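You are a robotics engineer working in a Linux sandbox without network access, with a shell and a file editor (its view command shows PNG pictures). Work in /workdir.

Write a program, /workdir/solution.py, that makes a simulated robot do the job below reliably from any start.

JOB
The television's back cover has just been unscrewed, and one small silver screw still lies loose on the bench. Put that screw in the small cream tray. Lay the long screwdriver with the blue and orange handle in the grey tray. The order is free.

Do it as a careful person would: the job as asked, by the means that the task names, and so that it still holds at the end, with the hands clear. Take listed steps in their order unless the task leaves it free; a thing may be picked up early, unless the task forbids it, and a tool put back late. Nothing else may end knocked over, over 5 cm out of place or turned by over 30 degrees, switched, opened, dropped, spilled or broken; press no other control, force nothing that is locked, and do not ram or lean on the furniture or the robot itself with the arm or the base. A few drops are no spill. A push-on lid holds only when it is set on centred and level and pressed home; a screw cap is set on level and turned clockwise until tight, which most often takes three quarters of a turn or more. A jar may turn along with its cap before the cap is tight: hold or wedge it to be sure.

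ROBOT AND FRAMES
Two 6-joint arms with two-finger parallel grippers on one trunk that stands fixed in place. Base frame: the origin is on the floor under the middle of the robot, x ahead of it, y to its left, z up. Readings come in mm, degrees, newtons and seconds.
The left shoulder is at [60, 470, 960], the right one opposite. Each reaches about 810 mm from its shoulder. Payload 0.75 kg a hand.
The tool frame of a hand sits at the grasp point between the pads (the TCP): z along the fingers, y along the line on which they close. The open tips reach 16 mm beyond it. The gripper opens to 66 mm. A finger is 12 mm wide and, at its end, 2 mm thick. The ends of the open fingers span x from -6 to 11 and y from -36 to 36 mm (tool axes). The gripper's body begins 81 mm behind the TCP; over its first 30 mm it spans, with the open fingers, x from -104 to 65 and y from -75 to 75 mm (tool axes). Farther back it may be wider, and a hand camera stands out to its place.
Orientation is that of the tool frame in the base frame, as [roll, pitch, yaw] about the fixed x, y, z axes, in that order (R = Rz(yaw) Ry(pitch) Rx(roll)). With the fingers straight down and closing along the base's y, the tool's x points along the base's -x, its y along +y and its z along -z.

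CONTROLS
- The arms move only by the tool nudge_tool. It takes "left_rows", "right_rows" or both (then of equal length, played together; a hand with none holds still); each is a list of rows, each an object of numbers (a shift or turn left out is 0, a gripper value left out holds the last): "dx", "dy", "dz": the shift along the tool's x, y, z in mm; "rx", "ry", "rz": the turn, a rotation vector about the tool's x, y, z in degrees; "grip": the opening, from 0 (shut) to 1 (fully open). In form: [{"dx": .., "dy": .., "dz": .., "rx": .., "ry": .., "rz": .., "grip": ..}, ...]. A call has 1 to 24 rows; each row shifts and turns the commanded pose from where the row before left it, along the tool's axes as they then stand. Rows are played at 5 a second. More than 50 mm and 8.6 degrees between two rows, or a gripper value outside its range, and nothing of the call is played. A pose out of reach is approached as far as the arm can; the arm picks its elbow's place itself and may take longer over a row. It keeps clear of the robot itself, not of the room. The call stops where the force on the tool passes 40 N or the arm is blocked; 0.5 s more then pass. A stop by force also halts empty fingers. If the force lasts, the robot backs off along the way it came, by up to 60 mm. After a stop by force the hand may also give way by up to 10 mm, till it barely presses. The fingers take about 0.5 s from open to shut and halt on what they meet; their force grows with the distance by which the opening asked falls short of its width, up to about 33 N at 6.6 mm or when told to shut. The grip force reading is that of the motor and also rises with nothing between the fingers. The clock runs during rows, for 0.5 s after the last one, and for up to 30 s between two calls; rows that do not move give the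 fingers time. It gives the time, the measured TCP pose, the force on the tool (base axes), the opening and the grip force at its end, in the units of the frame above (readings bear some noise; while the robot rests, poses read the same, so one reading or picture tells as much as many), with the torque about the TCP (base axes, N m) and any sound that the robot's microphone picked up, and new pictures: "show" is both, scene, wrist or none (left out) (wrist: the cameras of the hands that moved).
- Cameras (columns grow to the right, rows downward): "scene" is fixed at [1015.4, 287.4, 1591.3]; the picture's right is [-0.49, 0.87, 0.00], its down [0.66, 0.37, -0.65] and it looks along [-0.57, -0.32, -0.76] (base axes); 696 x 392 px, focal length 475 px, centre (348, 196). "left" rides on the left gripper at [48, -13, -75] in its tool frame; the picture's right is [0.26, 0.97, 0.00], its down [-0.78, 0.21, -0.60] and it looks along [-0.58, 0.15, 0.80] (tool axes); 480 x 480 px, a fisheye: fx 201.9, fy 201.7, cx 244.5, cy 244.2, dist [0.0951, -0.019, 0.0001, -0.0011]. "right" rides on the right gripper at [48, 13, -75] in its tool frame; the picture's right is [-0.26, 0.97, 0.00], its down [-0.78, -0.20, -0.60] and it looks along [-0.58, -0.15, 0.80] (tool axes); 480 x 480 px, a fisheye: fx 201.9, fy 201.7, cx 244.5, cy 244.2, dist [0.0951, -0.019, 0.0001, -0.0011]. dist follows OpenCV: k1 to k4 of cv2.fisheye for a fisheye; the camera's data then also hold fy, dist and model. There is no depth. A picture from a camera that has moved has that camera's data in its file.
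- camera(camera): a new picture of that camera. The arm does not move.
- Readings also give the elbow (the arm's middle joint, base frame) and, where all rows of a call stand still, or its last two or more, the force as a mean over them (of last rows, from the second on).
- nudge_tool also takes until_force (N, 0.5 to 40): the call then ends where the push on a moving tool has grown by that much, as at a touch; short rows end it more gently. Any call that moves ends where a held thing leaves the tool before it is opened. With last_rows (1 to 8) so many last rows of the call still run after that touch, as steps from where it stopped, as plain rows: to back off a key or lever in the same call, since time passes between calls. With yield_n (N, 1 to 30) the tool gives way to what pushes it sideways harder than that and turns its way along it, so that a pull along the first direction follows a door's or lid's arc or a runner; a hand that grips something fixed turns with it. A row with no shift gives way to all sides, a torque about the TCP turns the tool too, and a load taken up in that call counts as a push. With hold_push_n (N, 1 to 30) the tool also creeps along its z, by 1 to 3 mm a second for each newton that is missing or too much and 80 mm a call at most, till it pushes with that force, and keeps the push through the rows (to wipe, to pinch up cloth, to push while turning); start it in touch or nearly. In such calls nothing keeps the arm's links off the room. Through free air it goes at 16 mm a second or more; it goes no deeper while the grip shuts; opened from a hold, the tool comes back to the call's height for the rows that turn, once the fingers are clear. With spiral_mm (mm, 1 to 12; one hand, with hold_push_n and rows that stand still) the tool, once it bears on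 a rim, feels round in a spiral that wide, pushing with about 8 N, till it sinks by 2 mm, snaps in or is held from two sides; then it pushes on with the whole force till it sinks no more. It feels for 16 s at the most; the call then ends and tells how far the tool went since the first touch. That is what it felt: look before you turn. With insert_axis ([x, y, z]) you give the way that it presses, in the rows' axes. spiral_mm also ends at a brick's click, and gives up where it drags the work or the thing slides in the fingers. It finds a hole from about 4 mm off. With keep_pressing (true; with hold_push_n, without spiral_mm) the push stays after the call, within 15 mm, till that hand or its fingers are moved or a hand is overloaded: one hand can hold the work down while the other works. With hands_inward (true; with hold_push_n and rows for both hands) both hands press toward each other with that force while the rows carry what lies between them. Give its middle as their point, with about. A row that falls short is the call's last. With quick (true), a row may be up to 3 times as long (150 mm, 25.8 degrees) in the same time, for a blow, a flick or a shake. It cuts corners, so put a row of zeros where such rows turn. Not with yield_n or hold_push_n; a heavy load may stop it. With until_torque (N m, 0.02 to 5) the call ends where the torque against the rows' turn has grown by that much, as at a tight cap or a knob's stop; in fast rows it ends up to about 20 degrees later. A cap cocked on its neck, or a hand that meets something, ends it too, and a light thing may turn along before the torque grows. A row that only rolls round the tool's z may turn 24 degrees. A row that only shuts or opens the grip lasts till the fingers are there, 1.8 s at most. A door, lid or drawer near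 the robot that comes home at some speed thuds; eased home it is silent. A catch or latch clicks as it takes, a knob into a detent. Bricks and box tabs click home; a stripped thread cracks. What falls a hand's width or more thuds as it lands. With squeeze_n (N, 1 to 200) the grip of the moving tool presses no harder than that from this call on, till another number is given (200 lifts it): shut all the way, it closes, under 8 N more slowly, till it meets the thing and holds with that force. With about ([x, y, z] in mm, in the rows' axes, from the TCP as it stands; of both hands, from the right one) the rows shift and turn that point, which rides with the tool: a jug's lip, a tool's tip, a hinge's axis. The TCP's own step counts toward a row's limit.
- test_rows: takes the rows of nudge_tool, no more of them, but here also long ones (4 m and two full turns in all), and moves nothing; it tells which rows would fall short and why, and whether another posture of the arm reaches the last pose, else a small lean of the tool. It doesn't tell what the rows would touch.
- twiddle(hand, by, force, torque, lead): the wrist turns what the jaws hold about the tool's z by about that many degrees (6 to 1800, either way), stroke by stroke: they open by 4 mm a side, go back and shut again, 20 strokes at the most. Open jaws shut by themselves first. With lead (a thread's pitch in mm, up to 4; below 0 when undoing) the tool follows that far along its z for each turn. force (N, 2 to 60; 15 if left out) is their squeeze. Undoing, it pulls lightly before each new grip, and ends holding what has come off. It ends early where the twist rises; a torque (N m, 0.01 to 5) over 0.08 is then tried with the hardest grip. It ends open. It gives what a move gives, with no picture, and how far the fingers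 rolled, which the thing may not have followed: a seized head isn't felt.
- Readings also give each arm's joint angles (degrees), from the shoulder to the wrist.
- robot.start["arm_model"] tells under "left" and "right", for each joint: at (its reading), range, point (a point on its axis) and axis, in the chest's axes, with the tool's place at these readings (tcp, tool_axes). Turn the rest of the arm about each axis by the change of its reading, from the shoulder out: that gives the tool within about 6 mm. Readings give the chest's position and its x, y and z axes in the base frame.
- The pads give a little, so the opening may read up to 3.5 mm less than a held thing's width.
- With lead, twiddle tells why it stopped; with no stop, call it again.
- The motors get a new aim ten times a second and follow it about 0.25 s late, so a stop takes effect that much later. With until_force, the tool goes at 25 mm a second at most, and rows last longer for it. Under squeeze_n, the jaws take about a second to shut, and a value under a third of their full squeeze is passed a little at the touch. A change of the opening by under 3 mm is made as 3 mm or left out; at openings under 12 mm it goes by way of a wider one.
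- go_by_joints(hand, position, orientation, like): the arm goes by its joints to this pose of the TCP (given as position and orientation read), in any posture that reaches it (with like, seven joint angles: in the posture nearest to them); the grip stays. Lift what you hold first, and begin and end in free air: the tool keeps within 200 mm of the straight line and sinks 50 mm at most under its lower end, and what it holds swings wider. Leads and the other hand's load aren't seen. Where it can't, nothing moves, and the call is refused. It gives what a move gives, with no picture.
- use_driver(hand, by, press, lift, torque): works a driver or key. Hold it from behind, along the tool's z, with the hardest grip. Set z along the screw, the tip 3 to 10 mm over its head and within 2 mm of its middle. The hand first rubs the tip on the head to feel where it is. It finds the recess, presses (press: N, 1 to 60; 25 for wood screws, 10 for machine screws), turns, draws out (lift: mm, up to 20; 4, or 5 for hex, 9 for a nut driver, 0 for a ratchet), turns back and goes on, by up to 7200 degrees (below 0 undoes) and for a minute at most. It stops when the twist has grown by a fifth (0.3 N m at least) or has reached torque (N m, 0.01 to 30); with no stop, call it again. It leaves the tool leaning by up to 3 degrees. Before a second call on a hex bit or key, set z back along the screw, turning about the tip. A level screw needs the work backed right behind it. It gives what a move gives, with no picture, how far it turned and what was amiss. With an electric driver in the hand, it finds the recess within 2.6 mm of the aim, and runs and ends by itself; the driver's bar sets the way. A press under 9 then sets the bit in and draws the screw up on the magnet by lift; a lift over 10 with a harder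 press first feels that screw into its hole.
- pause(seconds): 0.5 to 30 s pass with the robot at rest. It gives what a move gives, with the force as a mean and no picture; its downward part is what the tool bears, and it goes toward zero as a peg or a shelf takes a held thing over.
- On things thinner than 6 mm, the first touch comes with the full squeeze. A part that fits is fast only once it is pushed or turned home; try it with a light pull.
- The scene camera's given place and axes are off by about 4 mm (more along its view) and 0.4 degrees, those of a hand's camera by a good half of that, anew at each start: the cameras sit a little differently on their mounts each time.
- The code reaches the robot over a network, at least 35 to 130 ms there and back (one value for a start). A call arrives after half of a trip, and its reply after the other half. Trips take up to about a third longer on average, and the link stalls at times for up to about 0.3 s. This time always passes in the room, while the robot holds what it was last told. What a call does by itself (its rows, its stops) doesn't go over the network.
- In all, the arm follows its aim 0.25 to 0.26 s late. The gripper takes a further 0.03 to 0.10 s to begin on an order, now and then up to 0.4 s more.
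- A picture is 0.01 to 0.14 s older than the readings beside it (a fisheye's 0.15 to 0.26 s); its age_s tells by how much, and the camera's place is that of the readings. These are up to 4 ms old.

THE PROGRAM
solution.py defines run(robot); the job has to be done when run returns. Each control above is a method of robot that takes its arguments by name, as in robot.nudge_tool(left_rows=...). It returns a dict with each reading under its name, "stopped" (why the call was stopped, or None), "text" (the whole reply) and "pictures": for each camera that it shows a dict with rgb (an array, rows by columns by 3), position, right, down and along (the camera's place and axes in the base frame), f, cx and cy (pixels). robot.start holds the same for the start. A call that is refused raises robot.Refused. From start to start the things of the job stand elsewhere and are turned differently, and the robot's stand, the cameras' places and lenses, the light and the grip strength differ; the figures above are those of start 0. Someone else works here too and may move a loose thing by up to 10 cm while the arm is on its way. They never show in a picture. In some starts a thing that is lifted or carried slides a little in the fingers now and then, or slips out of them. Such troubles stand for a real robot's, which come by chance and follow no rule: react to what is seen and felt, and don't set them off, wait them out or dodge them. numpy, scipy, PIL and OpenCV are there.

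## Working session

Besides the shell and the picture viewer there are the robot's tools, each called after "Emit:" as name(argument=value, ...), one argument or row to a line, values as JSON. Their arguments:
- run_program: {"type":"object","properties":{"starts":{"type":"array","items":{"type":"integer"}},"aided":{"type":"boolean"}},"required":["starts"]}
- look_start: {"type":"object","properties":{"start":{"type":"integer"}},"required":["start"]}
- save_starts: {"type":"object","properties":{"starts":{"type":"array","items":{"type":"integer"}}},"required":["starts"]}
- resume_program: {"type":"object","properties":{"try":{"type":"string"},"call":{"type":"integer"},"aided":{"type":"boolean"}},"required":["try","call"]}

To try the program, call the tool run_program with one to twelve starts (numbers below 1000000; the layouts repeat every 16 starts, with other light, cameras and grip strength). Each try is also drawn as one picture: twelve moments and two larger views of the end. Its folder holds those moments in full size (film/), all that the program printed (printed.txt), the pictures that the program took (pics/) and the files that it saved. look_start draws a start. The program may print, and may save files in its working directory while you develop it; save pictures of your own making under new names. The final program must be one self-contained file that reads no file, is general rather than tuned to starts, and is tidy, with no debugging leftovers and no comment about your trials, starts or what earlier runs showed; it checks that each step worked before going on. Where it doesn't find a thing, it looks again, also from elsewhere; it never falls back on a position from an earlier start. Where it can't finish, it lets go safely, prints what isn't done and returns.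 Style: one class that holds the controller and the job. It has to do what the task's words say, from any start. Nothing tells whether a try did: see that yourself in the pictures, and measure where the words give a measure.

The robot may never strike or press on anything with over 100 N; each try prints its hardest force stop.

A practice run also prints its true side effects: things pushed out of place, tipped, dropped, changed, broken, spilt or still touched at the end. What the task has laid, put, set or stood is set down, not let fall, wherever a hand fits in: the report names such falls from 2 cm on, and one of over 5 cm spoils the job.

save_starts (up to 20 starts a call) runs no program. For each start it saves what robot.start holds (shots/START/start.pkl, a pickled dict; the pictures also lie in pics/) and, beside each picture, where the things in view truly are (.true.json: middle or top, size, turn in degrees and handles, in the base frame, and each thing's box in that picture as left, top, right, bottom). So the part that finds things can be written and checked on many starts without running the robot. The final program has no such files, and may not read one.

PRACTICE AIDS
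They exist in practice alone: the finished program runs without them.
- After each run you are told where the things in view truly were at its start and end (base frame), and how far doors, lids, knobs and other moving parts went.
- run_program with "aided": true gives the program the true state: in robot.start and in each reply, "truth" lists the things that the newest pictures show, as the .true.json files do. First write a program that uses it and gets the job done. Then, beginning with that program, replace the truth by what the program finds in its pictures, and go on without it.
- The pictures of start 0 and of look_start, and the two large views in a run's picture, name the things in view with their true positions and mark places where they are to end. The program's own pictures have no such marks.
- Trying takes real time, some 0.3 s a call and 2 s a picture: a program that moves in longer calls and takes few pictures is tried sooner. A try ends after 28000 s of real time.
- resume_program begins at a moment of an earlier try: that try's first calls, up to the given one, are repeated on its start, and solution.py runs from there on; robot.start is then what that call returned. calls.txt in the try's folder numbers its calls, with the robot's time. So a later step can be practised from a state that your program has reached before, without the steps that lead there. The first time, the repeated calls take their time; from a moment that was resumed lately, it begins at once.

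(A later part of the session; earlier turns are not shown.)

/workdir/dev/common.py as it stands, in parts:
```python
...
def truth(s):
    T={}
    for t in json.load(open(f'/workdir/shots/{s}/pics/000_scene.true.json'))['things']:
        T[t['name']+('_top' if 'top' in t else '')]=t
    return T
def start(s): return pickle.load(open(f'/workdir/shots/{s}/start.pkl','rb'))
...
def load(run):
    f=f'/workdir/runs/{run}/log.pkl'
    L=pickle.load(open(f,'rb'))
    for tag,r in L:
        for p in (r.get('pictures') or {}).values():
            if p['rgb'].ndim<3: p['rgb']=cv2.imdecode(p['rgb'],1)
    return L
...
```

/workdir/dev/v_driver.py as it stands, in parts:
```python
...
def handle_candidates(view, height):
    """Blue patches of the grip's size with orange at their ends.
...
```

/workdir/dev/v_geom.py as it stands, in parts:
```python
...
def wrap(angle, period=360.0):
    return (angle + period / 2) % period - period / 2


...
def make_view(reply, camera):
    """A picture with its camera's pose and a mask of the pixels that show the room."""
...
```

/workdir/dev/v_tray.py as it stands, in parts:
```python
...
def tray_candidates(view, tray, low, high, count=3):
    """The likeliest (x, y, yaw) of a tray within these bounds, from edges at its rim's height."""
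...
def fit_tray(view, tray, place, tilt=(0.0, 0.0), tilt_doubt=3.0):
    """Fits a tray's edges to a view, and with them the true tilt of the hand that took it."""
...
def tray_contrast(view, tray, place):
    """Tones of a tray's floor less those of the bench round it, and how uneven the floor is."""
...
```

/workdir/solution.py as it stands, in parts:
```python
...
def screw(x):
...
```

View /workdir/pics/a.png

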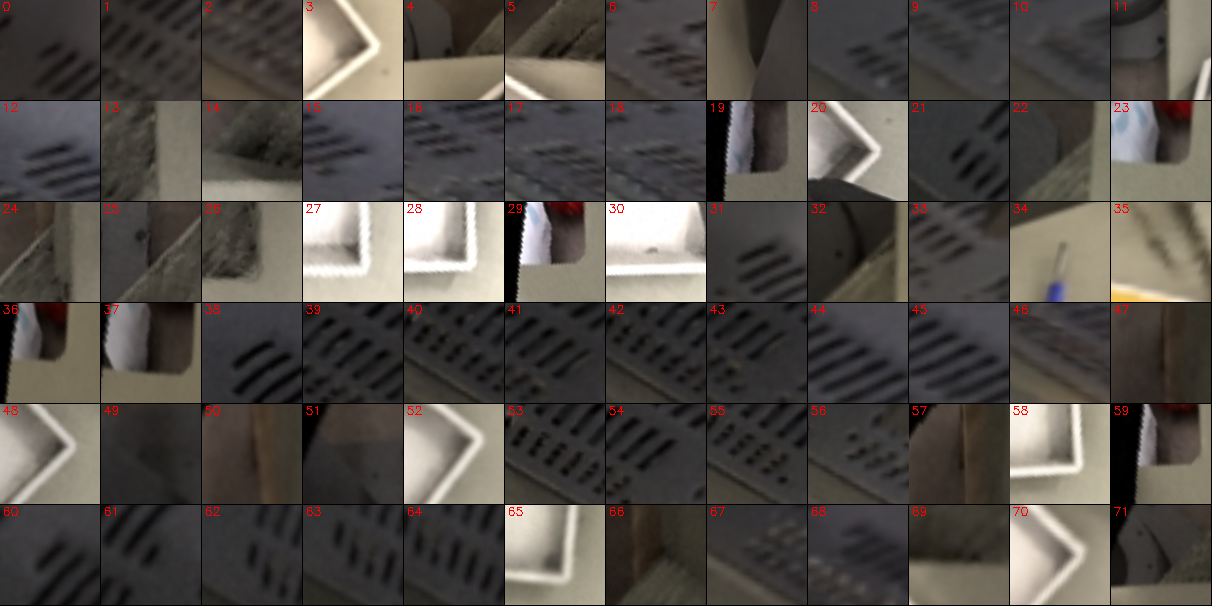

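```bash
cd /workdir/dev; cat > t15.py <<'E'
from common import sheet
import pickle,numpy as np,cv2
np.set_printoptions(precision=1,suppress=True,linewidth=200)
P,N=pickle.load(open('/tmp/screw.pkl','rb'))
def doubt(f,cloth=True):
    L,W,peak,busy,col,dark,g0,g1,g2,dist,cl=f[:11]
    return np.linalg.norm([(L-17)/2.5,(W-4.6)/1.2,busy/0.07,np.log(peak/0.48)/0.3,col/0.05,g1/0.04*cloth,min(0,g0+0.35)/0.15])
for k,p in P.items(): print(k,np.array([doubt(f,k!='creamafter') for f in p]))
N.sort(key=lambda n:doubt(n[3]))
for n in N[:14]: print(n[0],n[1],n[2][:2],round(doubt(n[3]),1),np.array(n[3]).round(2).tolist())
E
python t15.py
```

```text
start [2.  1.8 2.2 2.8 1.6 3.1 3.3 2.1 3.7 3.4 3.3]
Lsurvey1 [1.3 1.6 1.8 1.1 0.6 1.  2.1 1.2 2.1 1.7]
Lsurvey2 [1.3 1.6 1.5 1.5 1.1 1.2 1.2 1.8 2.1 2.  1.9 3.5]
screw820 [1.2 1.  0.8 1.3 1.2 1.3 1.  0.9 1.2 1.1 1.1 1.3]
screw785 [1.4 1.3 1.2 1.3 1.3 1.2 1.3 0.9 1.  1.2 1.5 1.6]
screw762 [2.3 2.  1.9 2.6 2.  1.8 1.6 2.8 1.2 2.3 1.7 2.9]
creamafter [1.8 1.7 1.7 1.7 1.3 1.5 1.6 2.1 1.6 1.4 1.9]
11 Lsurvey1 [-118.8   -8.6] 3.0 [16.67, 5.08, 0.66, 0.18, 0.02, 0.68, 0.19, 0.05, -0.02, 255.04, 1.0]
4 start [-165.3 -161. ] 3.4 [17.33, 5.48, 0.67, 0.14, 0.04, 0.67, -0.66, -0.04, 0.03, 333.34, 1.0]
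8 Lsurvey1 [-117.9  -54.4] 3.6 [17.55, 3.85, 0.69, 0.21, 0.03, 0.61, 0.27, 0.05, -0.02, 255.65, 1.0]
7 Lsurvey2 [275.8  76.9] 3.6 [19.17, 4.96, 0.3, 0.21, 0.05, 0.69, -0.1, -0.01, 0.0, 356.52, 1.0]
6 creamafter [-96.6 323.5] 3.8 [7.87, 4.49, 0.37, 0.02, 0.01, 0.76, 0.16, 0.01, 0.0, 326.37, 1.0]
6 Lsurvey2 [-94.9 327.1] 3.8 [7.91, 4.34, 0.6, 0.02, 0.05, 0.79, -0.01, 0.01, -0.0, 314.84, 1.0]
12 start [-113.5  -77. ] 3.9 [14.84, 5.88, 0.46, 0.24, 0.02, 0.69, 0.57, 0.04, -0.01, 408.55, 1.0]
6 Lsurvey1 [-97.8 327.4] 3.9 [7.63, 4.3, 0.58, 0.01, 0.04, 0.78, 0.08, 0.01, -0.0, 353.84, 1.0]
1 Lsurvey1 [-112.   -35.4] 4.0 [15.46, 4.53, 0.71, 0.23, 0.04, 0.62, 0.21, 0.07, -0.01, 258.47, 1.0]
7 Lsurvey1 [68.8 38.7] 4.0 [12.01, 3.06, 0.21, 0.11, 0.02, 0.7, -0.09, 0.0, -0.0, 311.35, 1.0]
5 start [-154.4   51.8] 4.1 [20.69, 4.85, 0.58, 0.26, 0.02, 0.01, 0.06, 0.02, -0.01, 349.71, 1.0]
6 screwup [-115.2 -134.8] 4.1 [12.41, 4.46, 0.97, 0.19, 0.01, 0.67, -0.37, 0.02, -0.05, 208.15, 1.0]
6 start [-112.9  136.4] 4.1 [11.0, 5.52, 0.72, 0.16, 0.05, 0.71, 0.17, 0.06, -0.01, 379.58, 1.0]
10 creamafter [-240.  -182.4] 4.1 [23.09, 3.82, 0.63, 0.05, 0.03, 0.74, -0.25, 0.12, -0.04, 210.53, 1.0]
```

```bash
cd /workdir
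for s in 11 3; do sed -n '/screw762/,/creamafter/p' runs/005_start$s/trace.txt | cut -c1-170; done; sed -n '/drv775/,/greyafter/p' runs/005_start3/trace.txt | cut -c1-170; cd dev; python - <<'E'
from common import *
T={}
for s in range(16):
    c=np.array(truth(s)['television']['centre']) if 'television' in truth(s) else None
    for k,t in truth(s).items(): T.setdefault(k,t)
for k,t in T.items(): print(k,t.get('centre') or t.get('top'),t['size'],t.get('yaw'))
r=start(0); print([ (j['at'],j['range']) for j in r['arm_model']['left']['joints']] if 'joints' in r['arm_model']['left'] else r['arm_model']['left'])
E
```

```text
screw762 t 7.8 at [407.  412.6 760.8] err [ 6.  -2.1  7. ] rot [-0.  -1.   0.3] F [5.4, -1.9, 7.3] w 25.9 0.1 None
screw745 t 9.2 at [405.  413.2 740.8] err [ 4.  -1.9  5.8] rot [-0.  -0.6  0.1] F [-1.3, -1.3, 6.9] w 25.9 0.1 None
touch t 10.0 at [404.9 413.5 739. ] err [ 3.9 -1.6  6. ] rot [-0.  -0.6  0.1] F [-1.2, 0.5, 6.5] w 25.9 0.0 None
touch t 10.8 at [405.  413.5 736.8] err [ 4.  -1.6  5.8] rot [-0.  -0.6  0.1] F [-2.1, -0.1, 6.3] w 25.9 0.0 None
touch t 11.6 at [405.1 413.6 736.6] err [ 4.1 -1.5  7.6] rot [-0.  -0.6  0.1] F [-1.7, 0.8, 13.2] w 26.3 0.7 None
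touch t 12.4 at [405.2 413.7 736.5] err [ 4.2 -1.4  9.5] rot [-0.  -0.6  0.1] F [-5.2, 0.7, 19.3] w 26.3 1.0 None
shut t 13.2 at [405.  412.2 736.6] err [ 4.  -2.9  9.6] rot [-0.1 -0.7  0.1] F [-0.9, 1.6, 0.8] w 12.6 0.1 stopped in row 1 (left hand): the force on the tool passed its 
screwup t 14.8 at [401.8 412.9 771.2] err [-3.2  0.7 -8.8] rot [ 0.2  1.1 -0. ] F [10.1, -1.0, -11.1] w 12.6 0.0 None
creamover t 17.0 at [277.4 359.6 786.4] err [ 0.4  1.6 -3.6] rot [ 0.3  0.6 -0.1] F [12.9, -4.8, -8.2] w 12.6 0.0 None
 t 19.0 at [261.9 354.3 750.9] err [ 5.3 -2.1  3.3] rot [-0.6 -1.  -0. ] F [5.6, -1.1, 8.2] w 12.6 0.0 None
touch t 19.8 at [261.2 354.7 749.5] err [ 4.6 -1.7  3.9] rot [-0.5 -0.9 -0. ] F [3.5, 0.1, 8.8] w 12.6 0.2 None
touch t 20.6 at [260.5 354.9 747.5] err [ 3.9 -1.5  3.9] rot [-0.5 -0.8 -0. ] F [2.2, -0.1, 8.2] w 12.6 0.1 None
touch t 21.4 at [259.9 355.3 744.6] err [ 3.3 -1.1  3. ] rot [-0.4 -0.7 -0. ] F [-0.7, -0.3, 8.2] w 12.6 0.0 None
touch t 22.2 at [260. 355. 743.] err [ 3.4 -1.4  3.4] rot [-0.5 -0.8 -0. ] F [1.5, -1.0, 8.1] w 12.6 0.0 None
touch t 23.0 at [259.6 355.3 741. ] err [ 3.  -1.1  3.4] rot [-0.4 -0.7 -0. ] F [-0.4, -0.7, 7.8] w 12.6 0.0 None
touch t 23.8 at [259.6 355.3 739.6] err [ 3.  -1.1  4. ] rot [-0.4 -0.8 -0. ] F [-0.7, 0.9, 20.2] w 12.9 1.3 None
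ease t 24.7 at [259.5 355.4 739.6] err [ 2.9 -1.   1. ] rot [-0.4 -0.8 -0. ] F [1.3, 1.6, -0.7] w 12.6 0.1 None
open t 26.1 at [258.7 355.8 739.8] err [ 2.1 -0.6  1.2] rot [-0.3 -0.5 -0. ] F [-0.4, 0.7, -0.4] w 19.6 0.0 None
creamafter t 28.3 at [267.4 360.3 823.8] err [-4.6  2.3 -6.2] rot [ 0.6  1.  -0.1] F [-2.0, -0.6, -13.2] w 19.6 0.0 None
screw762 t 8.2 at [456.9 462.5 761.9] err [4.7 0.1 5.7] rot [-0.3 -0.4  0.2] F [3.2, -0.2, 6.5] w 26.1 0.1 None
screw745 t 9.7 at [455.7 462.2 740.8] err [ 3.4 -0.7  4.5] rot [-0.3 -0.2  0.2] F [0.8, 0.5, 6.0] w 26.1 0.2 None
touch t 10.5 at [455.9 462.3 738.9] err [ 3.6 -0.6  4.6] rot [-0.3 -0.4  0.2] F [2.5, 1.2, 5.4] w 26.1 0.0 None
touch t 11.3 at [455.6 462.2 737.6] err [ 3.3 -0.7  5.3] rot [-0.3 -0.4  0.2] F [0.7, 0.0, 5.5] w 26.1 0.0 None
touch t 12.2 at [455.3 462.1 736.3] err [ 3.  -0.8  6. ] rot [-0.3 -0.2  0.2] F [-5.6, 1.5, 10.9] w 26.1 0.1 None
touch t 13.0 at [455.4 462.3 736.3] err [ 3.1 -0.6  8. ] rot [-0.3 -0.4  0.2] F [-6.8, 1.8, 16.1] w 26.1 0.8 None
shut t 14.4 at [454.8 457.8 736.1] err [ 2.5 -5.1  7.8] rot [-0.5 -0.5  0.1] F [-9.8, -1.9, 16.4] w 2.4 25.4 None
screwup t 16.3 at [447.6 456.7 767. ] err [ -7.2  -1.1 -13. ] rot [-0.3  1.8  0. ] F [-2.5, 1.1, -10.3] w 2.4 25.9 None
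creamover t 18.7 at [311.5 432.3 785.1] err [ 0.5 -1.7 -4.9] rot [-0.3  0.9 -0.3] F [11.7, -0.6, -9.1] w 2.4 26.1 None
 t 20.7 at [297.3 433.7 753.2] err [ 6.8 -2.   4.3] rot [-0.6 -0.8 -0.1] F [5.2, -1.5, 7.6] w 2.4 26.0 None
touch t 21.5 at [297.4 433.7 750.6] err [ 6.9 -2.   3.7] rot [-0.6 -0.9 -0.1] F [4.9, -1.1, 7.5] w 2.4 25.6 None
touch t 22.4 at [296.9 433.5 748.3] err [ 6.4 -2.2  3.4] rot [-0.6 -0.9 -0. ] F [3.8, 0.0, 6.8] w 2.4 25.8 None
touch t 23.2 at [295.8 433.8 745.3] err [ 5.3 -1.9  2.4] rot [-0.6 -0.6 -0.1] F [1.6, -0.3, 8.0] w 2.4 25.6 None
touch t 24.1 at [295.6 434.  743.7] err [ 5.1 -1.7  2.8] rot [-0.6 -0.6 -0.1] F [1.2, -0.5, 6.6] w 2.4 26.0 None
touch t 24.9 at [295.4 434.2 742. ] err [ 4.9 -1.5  3.1] rot [-0.6 -0.7 -0.1] F [0.0, -0.5, 7.6] w 2.4 25.8 None
touch t 25.7 at [295.1 434.1 739.6] err [ 4.6 -1.6  2.7] rot [-0.6 -0.6 -0.1] F [-0.2, -0.9, 7.5] w 2.4 26.1 None
touch t 26.5 at [295.1 434.2 739. ] err [ 4.6 -1.5  4.1] rot [-0.6 -0.7 -0.1] F [0.0, -0.5, 17.1] w 2.4 25.8 None
ease t 27.6 at [295.  434.2 739. ] err [ 4.5 -1.5  1.1] rot [-0.6 -0.7 -0.1] F [0.5, 1.6, 6.2] w 2.4 25.6 None
open t 29.8 at [295.1 433.8 739.3] err [ 4.6 -1.9  1.4] rot [-0.4 -0.7 -0.2] F [-3.0, -0.8, 1.7] w 19.5 0.1 None
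creamafter t 32.0 at [300.6 433.3 824.7] err [-5.4 -0.7 -5.3] rot [-0.3  0.9 -0.2] F [-0.9, -0.6, -12.9] w 19.5 0.1 None
drv775 t 45.5 at [451.  -72.7 774.7] err [2.4 5.6 8.8] rot [ 0.7 -0.4  0.2] F [3.5, 4.3, 4.9] w 50.1 0.1 None
drv750 t 47.1 at [449.  -75.1 748.1] err [1.9 3.5 6.9] rot [ 0.6 -0.3  0.1] F [0.0, -0.4, 4.7] w 50.1 0.1 None
drv741 t 48.4 at [447.7 -76.4 740.4] err [0.2 0.2 6.3] rot [ 0.2  0.1 -0. ] F [-13.7, -14.5, 8.0] w 50.4 0.6 None
shut t 49.8 at [448.2 -75.6 739. ] err [0.7 1.  4.9] rot [ 0.5  0.1 -0. ] F [-3.9, -5.9, 7.2] w 29.4 25.7 None
drvup t 52.2 at [439.2 -80.6 800.6] err [ -4.   -5.  -19.4] rot [-1.3  1.6 -0.2] F [2.5, 1.1, -10.2] w 29.4 25.5 None
greyover t 56.5 at [ 503.3 -403.2  810.7] err [ -4.3   5.5 -14.3] rot [ 0.7  1.4 -0.1] F [10.7, 1.7, -7.8] w 29.4 25.5 None
greylow t 57.8 at [ 506.9 -409.4  811.6] err [-5.1  4.8 -2.7] rot [0.9 0.7 0. ] F [-14.3, -0.7, 2.3] w 29.1 26.0 None
greylower t 60.2 at [ 512.2 -409.3  754. ] err [-0.5  4.2  1.3] rot [ 0.9  0.  -0.3] F [-2.7, -0.5, 4.8] w 29.1 25.7 None
touch t 61.1 at [ 511.8 -409.2  751.8] err [-0.9  4.3  1.1] rot [ 1.   0.1 -0.2] F [-3.6, -1.5, 3.7] w 29.1 26.4 None
touch t 61.9 at [ 512.  -409.3  750. ] err [-0.7  4.2  1.3] rot [ 0.9  0.  -0.2] F [-3.3, -0.2, 5.3] w 29.1 25.8 None
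touch t 62.7 at [ 511.9 -409.1  748. ] err [-0.8  4.4  1.3] rot [ 1.   0.1 -0.2] F [-4.2, -0.3, 5.3] w 29.1 26.0 None
touch t 63.5 at [ 511.6 -409.2  746.2] err [-1.1  4.3  1.5] rot [ 1.   0.1 -0.2] F [-2.5, -0.6, 5.4] w 29.1 26.1 None
touch t 64.4 at [ 511.6 -409.1  744.1] err [-1.1  4.4  1.4] rot [ 1.   0.1 -0.2] F [-2.6, -0.1, 5.4] w 29.1 26.1 None
touch t 65.2 at [ 511.5 -409.1  742.5] err [-1.2  4.4  1.8] rot [ 1.   0.1 -0.2] F [-3.3, -0.3, 6.6] w 29.1 26.1 None
touch t 66.0 at [ 511.6 -409.1  742.3] err [-1.1  4.4  3.6] rot [ 0.9 -0.1 -0.2] F [-5.6, -1.1, 9.4] w 29.1 25.5 None
touch t 66.9 at [ 512.5 -409.   741.9] err [-0.2  4.5  5.2] rot [ 1.  -0.2 -0.2] F [-0.7, -1.6, 11.1] w 29.1 25.3 None
open t 69.2 at [ 513.1 -408.5  743. ] err [0.4 5.  6.3] rot [ 0.8 -0.5 -0.2] F [-3.9, 0.0, 1.1] w 36.3 0.1 None
greyafter t 72.0 at [ 496.6 -408.3  865.3] err [ -6.    0.4 -14.7] rot [ 0.8  2.2 -0.1] F [-3.5, -1.7, -9.8] w 36.3 0.0 None
screw tray_top [355.0, 268.0, 722.0] [100.0, 70.0] 85.0
cross-head screwdriver [512.0, -89.0, 733.0] [261.0, 29.0, 29.0] 114.0
scrap tray_top [570.0, -430.0, 722.0] [250.0, 170.0] -90.0
screw tray [355.0, 268.0, 729.0] [110.0, 80.0, 18.0] 85.0
television back cover [791.0, 53.0, 933.0] [486.0, 460.0, 225.0] -59.0
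cover screw [407.0, 413.0, 723.0] [8.0, 8.0, 17.0] -129.0
blue mains tester [465.0, 524.0, 727.0] [142.0, 16.0, 15.0] -87.0
tube television [641.0, 103.0, 878.0] [486.0, 460.0, 316.0] -59.0Traceback (most recent call last):
  File "<stdin>", line 6, in <module>
KeyError: 'size'
```

```bash
cd /workdir/dev; python - <<'E'
from common import *
T={}
for s in range(16):
    for k,t in truth(s).items():
        c=np.array(truth(s)['television back cover']['centre'])-[691,103,933]
        if 'size' in t: T.setdefault(k,(np.array(t.get('centre') or t.get('top'))-c,t['size'],t.get('yaw')))
for k,t in T.items(): print(k,*t)
r=start(0); m=r['arm_model']['left']; print(m.keys() if isinstance(m,dict) else type(m)); print(str(m)[:900])
n=np.array([-.515,.857])
for s in range(16):
    t=truth(s); c=np.array(t['television back cover']['centre'][:2])-[691,103]; p=np.array(t['screw tray']['centre'][:2]); q=p-c-[369,193]
    print(s,c,p,t['screw tray']['yaw'],'from left wall %.0f, along it %.0f'%(q@n,q@[.857,.515]), 'hands z',start(s)['left_position'],start(s)['right_position'])
E
```

```text
screw tray_top [255. 318. 722.] [100.0, 70.0] 85.0
cross-head screwdriver [412. -39. 733.] [261.0, 29.0, 29.0] 114.0
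scrap tray_top [ 470. -380.  722.] [250.0, 170.0] -90.0
screw tray [255. 318. 729.] [110.0, 80.0, 18.0] 85.0
television back cover [691. 103. 933.] [486.0, 460.0, 225.0] -59.0
cover screw [457. 413. 723.] [8.0, 8.0, 17.0] -129.0
blue mains tester [515. 524. 727.] [142.0, 16.0, 15.0] -87.0
tube television [691. 103. 878.] [486.0, 460.0, 316.0] -59.0
yellow notebook [639. 567. 725.] [145.0, 190.0, 4.0] -80.0
scrap tray [ 470. -380.  745.] [260.0, 180.0, 50.0] -90.0
blue notebook [606. 685. 722.] [145.0, 190.0, 4.0] -72.0
pink kitchen timer [762. 645. 743.] [78.0, 77.0, 45.0] -78.0
dict_keys(['at', 'range', 'point', 'axis', 'slides', 'tcp', 'tool_axes'])
{'at': [42.25, 14.39, 0.0, 81.98, -0.05, 84.45, 42.11], 'range': [[-175.0, 175.0], [-104.0, 70.0], [0.0, 0.0], [2.0, 178.0], [-175.0, 175.0], [-105.0, 126.0], [-175.0, 175.0]], 'point': [[60.0, 470.0, -48.0], [60.0, 470.0, 0.0], [60.0, 470.0, 0.0], [157.9, 381.1, 275.8], [305.0, 247.5, 253.6], [378.6, 180.6, 242.5], [377.5, 181.7, 137.8]], 'axis': [[0.0, 0.0, -1.0], [0.6723, 0.7402, 0.0], [0.0, 0.0, 0.0], [0.6723, 0.7402, 0.0], [-0.7357, 0.6682, 0.1109], [0.6724, 0.7402, 0.0009], [0.01, -0.0102, 0.9999]], 'slides': [False, False, False, False, False, False, False], 'tcp': [376.7, 182.7, 42.8], 'tool_axes': [[-1.0, 0.0016, 0.0092], [0.0017, 0.9999, 0.0102], [-0.0092, 0.0102, -0.9999]]}
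0 [100. -50.] [355. 268.] 85.0 from left wall 166, along it -33 hands z [376.5, 182.5, 1002.7] [319.1, -152.1, 1051.8]
1 [-50.   0.] [230. 354.] 55.0 from left wall 184, along it 7 hands z [439.3, 333.2, 1008.8] [282.3, -65.5, 923.3]
2 [ 0. 50.] [281. 382.] 30.0 from left wall 164, along it -4 hands z [371.6, 343.8, 980.5] [352.2, -31.3, 978.5]
3 [ 0. 50.] [291. 434.] 14.0 from left wall 204, along it 32 hands z [370.7, 329.6, 993.2] [286.9, -38.8, 955.9]
4 [ 0. 50.] [269. 436.] -133.0 from left wall 217, along it 14 hands z [407.3, 291.5, 974.2] [289.4, -6.6, 922.7]
5 [0. 0.] [279. 428.] 92.0 from left wall 248, along it 44 hands z [436.1, 343.7, 956.7] [279.0, -76.7, 963.6]
6 [0. 0.] [308. 492.] -91.0 from left wall 288, along it 102 hands z [378.8, 333.2, 951.6] [287.1, -36.2, 922.5]
7 [-100.  -50.] [245. 444.] 171.0 from left wall 270, along it 134 hands z [337.2, 247.4, 1018.1] [284.6, -54.6, 1017.7]
8 [0. 0.] [282. 328.] 46.0 from left wall 160, along it -5 hands z [476.7, 306.9, 946.9] [283.1, -60.5, 948.0]
9 [  0. -50.] [280. 285.] 44.0 from left wall 168, along it -3 hands z [367.1, 200.5, 1029.5] [341.4, -95.0, 1017.9]
10 [-50.  50.] [232. 376.] -92.0 from left wall 159, along it -6 hands z [427.5, 364.5, 944.8] [289.8, -16.0, 1052.6]
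11 [-50.   0.] [257. 358.] -83.0 from left wall 173, along it 32 hands z [452.0, 364.8, 944.8] [285.0, -50.8, 998.1]
12 [ 0. 50.] [271. 388.] 133.0 from left wall 175, along it -9 hands z [423.6, 327.5, 1049.0] [352.9, -22.5, 955.5]
13 [ 0. 50.] [272. 445.] -30.0 from left wall 223, along it 21 hands z [330.3, 295.6, 998.4] [288.3, -19.4, 947.9]
14 [ 0. 50.] [275. 437.] 40.0 from left wall 215, along it 19 hands z [472.6, 345.9, 970.3] [352.8, -24.4, 996.8]
15 [ 0. 50.] [260. 469.] -107.0 from left wall 250, along it 23 hands z [315.8, 340.3, 1024.9] [287.6, -36.7, 1052.5]
```

```bash
cd /workdir/dev; cat > t16.py <<'E'
from common import load,sheet,bgr,start
from v_screw import *
import pickle
np.set_printoptions(precision=2,suppress=True,linewidth=200)
def tt(r,n):
    for t in r['truth']:
        if t['name']==n: return np.array([*(t.get('centre') or t['top'])[:2],t['yaw']])
out=[]
for s in range(1,13):
    L=dict(load(f'005_start{s}'))
    for cam,tray,name,ref,tags in [('left',CREAM_TRAY,'screw tray','creamover',['start','Lsurvey1','Lsurvey2','screw820','creamover','creamafter']),('right',GREY_TRAY,'scrap tray','greyafter',['start','Rsurvey1','tray900','drv880','greyover','greyafter'])]:
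        T=tt(L[ref],name)
        for tag in tags:
            v=make_view(L[tag],cam)
            for b,y,m in handle_candidates(v,750): v.clear[cv2.dilate(m.astype(np.uint8),np.ones((9,9),np.uint8))>0]=0
            for i,p in enumerate([T+[6,-6,0]]+tray_candidates(v,tray,v.tcp[:2]-280,v.tcp[:2]+280)):
                f=fit_tray(v,tray,p,tilt_doubt=3 if cam=='right' else 1); c,u=tray_contrast(v,tray,f.place)
                out.append((s,cam,tag,i,np.linalg.norm(f.place[:2]-T[:2]),wrap(f.place[2]-T[2],180),*f.sides,f.seen,f.rise,*f.tilt,*c,u))
pickle.dump(out,open('/tmp/tr.pkl','wb'))
E
time python t16.py; cat > t17.py <<'E'
import pickle,numpy as np
np.set_printoptions(precision=2,suppress=True,linewidth=200)
out=pickle.load(open('/tmp/tr.pkl','rb'))
print('err yawerr s0 s1 s2 s3 seen rise tx ty bright br green uneven')
for tag in ['Lsurvey1','creamover','creamafter','tray900','greyover','greyafter']:
    a=np.array([o[4:] for o in out if o[2]==tag and o[3]==0]); print(tag,'coarse hits',len({o[0] for o in out if o[2]==tag and o[3]>0 and o[4]<25 and abs(o[5])<10})); print(a.min(0)); print(a.max(0))
for cam in ['left','right']:
    F=[o for o in out if o[1]==cam and (o[4]>45 or abs(o[5])>14)]; F.sort(key=lambda o:-np.mean(o[6:10]))
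    print(cam,len(F))
    for o in F[:6]: print(o[:4],np.array(o[4:]))
E
python t17.py
```

```text
err yawerr s0 s1 s2 s3 seen rise tx ty bright br green uneven
Lsurvey1 coarse hits 12
[ 1.89 -6.07  0.46  0.5   0.57  0.6   1.   -2.85 -0.89 -0.95  0.13  0.05 -0.04  0.  ]
[22.68  5.34  0.61  0.65  0.79  0.9   1.    4.24  0.82  0.88  0.38  0.17 -0.01  0.06]
creamover coarse hits 12
[ 1.32 -7.07  0.    0.59  0.66  0.71  0.65 -3.8  -1.44 -0.94  0.27  0.06 -0.04  0.03]
[ 7.95  5.27  0.71  0.78  0.78  0.86  0.77  2.94  0.93  1.19  0.56  0.09 -0.02  0.07]
creamafter coarse hits 12
[ 0.78 -7.08  0.5   0.53  0.57  0.75  0.68 -3.25 -1.86 -1.64  0.19  0.06 -0.03  0.  ]
[17.87  5.26  0.75  0.77  0.85  0.87  0.97  4.    0.47  1.02  0.43  0.12 -0.02  0.08]
tray900 coarse hits 12
[ 1.13 -4.09  0.53  0.61  0.61  0.69  0.72 -1.8  -3.21 -2.97 -0.16  0.1  -0.06  0.04]
[ 4.77  4.75  0.63  0.7   0.75  0.78  0.8   2.57  4.23  1.79 -0.04  0.16 -0.05  0.06]
greyover coarse hits 12
[ 1.74 -4.89  0.51  0.59  0.64  0.69  0.31 -0.73 -2.93 -2.4  -0.82  0.   -0.3   0.08]
[8.6  5.42 0.66 0.76 0.79 0.81 0.47 3.02 3.87 1.58 0.   0.17 0.   1.  ]
greyafter coarse hits 12
[ 1.31 -4.69  0.51  0.63  0.64  0.68  0.49 -0.96 -3.21 -2.98 -0.21  0.12 -0.06  0.07]
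[ 9.03  5.21  0.66  0.73  0.74  0.81  0.58  3.44  4.09  1.47 -0.09  0.14 -0.05  0.1 ]
left 125
(9, 'left', 'screw820', 1) [524.46 -41.41   0.42   0.47   0.5    0.62   0.81   0.09   0.54   0.55  -0.19   1.07   0.05   0.07]
(9, 'left', 'Lsurvey2', 3) [451.19 -40.93   0.27   0.51   0.54   0.55   0.7    0.07  -0.57   0.33   0.03  -0.4    0.13   0.02]
(11, 'left', 'screw820', 2) [461.27 -87.08   0.32   0.47   0.49   0.56   0.84  -0.09   0.54  -0.04  -0.18   1.11   0.14   0.1 ]
(11, 'left', 'Lsurvey2', 1) [412.6  -89.72   0.28   0.42   0.49   0.59   0.78  -0.69  -0.15  -0.02   0.03  -0.33   0.15   0.03]
(10, 'left', 'creamafter', 3) [19.08 89.16  0.1   0.28  0.55  0.84  1.   -1.76 -0.66  0.25  0.64 -0.02  0.    0.11]
(10, 'left', 'creamover', 3) [86.31 88.64  0.18  0.34  0.5   0.72  0.75 -1.02  1.73 -0.05 -0.71 -0.05 -0.    0.25]
right 160
(9, 'right', 'greyafter', 3) [ 59.62 -89.28   0.16   0.24   0.59   0.77   0.51   1.26   0.66  -0.5   -0.15   0.15  -0.06   0.18]
(3, 'right', 'Rsurvey1', 3) [67.38 89.41  0.29  0.45  0.45  0.55  0.63  1.13  3.04 -0.42 -0.15  0.15 -0.06  0.03]
(12, 'right', 'Rsurvey1', 3) [68.98 89.48  0.36  0.41  0.44  0.52  0.5   0.38  4.58  2.29 -0.15  0.1  -0.07  0.02]
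(10, 'right', 'greyover', 2) [63.04  1.    0.24  0.26  0.48  0.73  0.41  0.08  0.55  1.25 -0.09  0.03 -0.01  0.15]
(4, 'right', 'greyafter', 2) [ 51.82 -84.81   0.19   0.24   0.62   0.63   0.69  -1.5    5.16  -0.24  -0.14   0.12  -0.05   0.27]
(11, 'right', 'greyafter', 2) [ 56.71 -89.29   0.17   0.28   0.46   0.74   0.59   0.4   -0.62   0.01  -0.3    0.14  -0.06   0.2 ]
real	3m21.616s
user	4m28.973s
sys	0m3.496s
```

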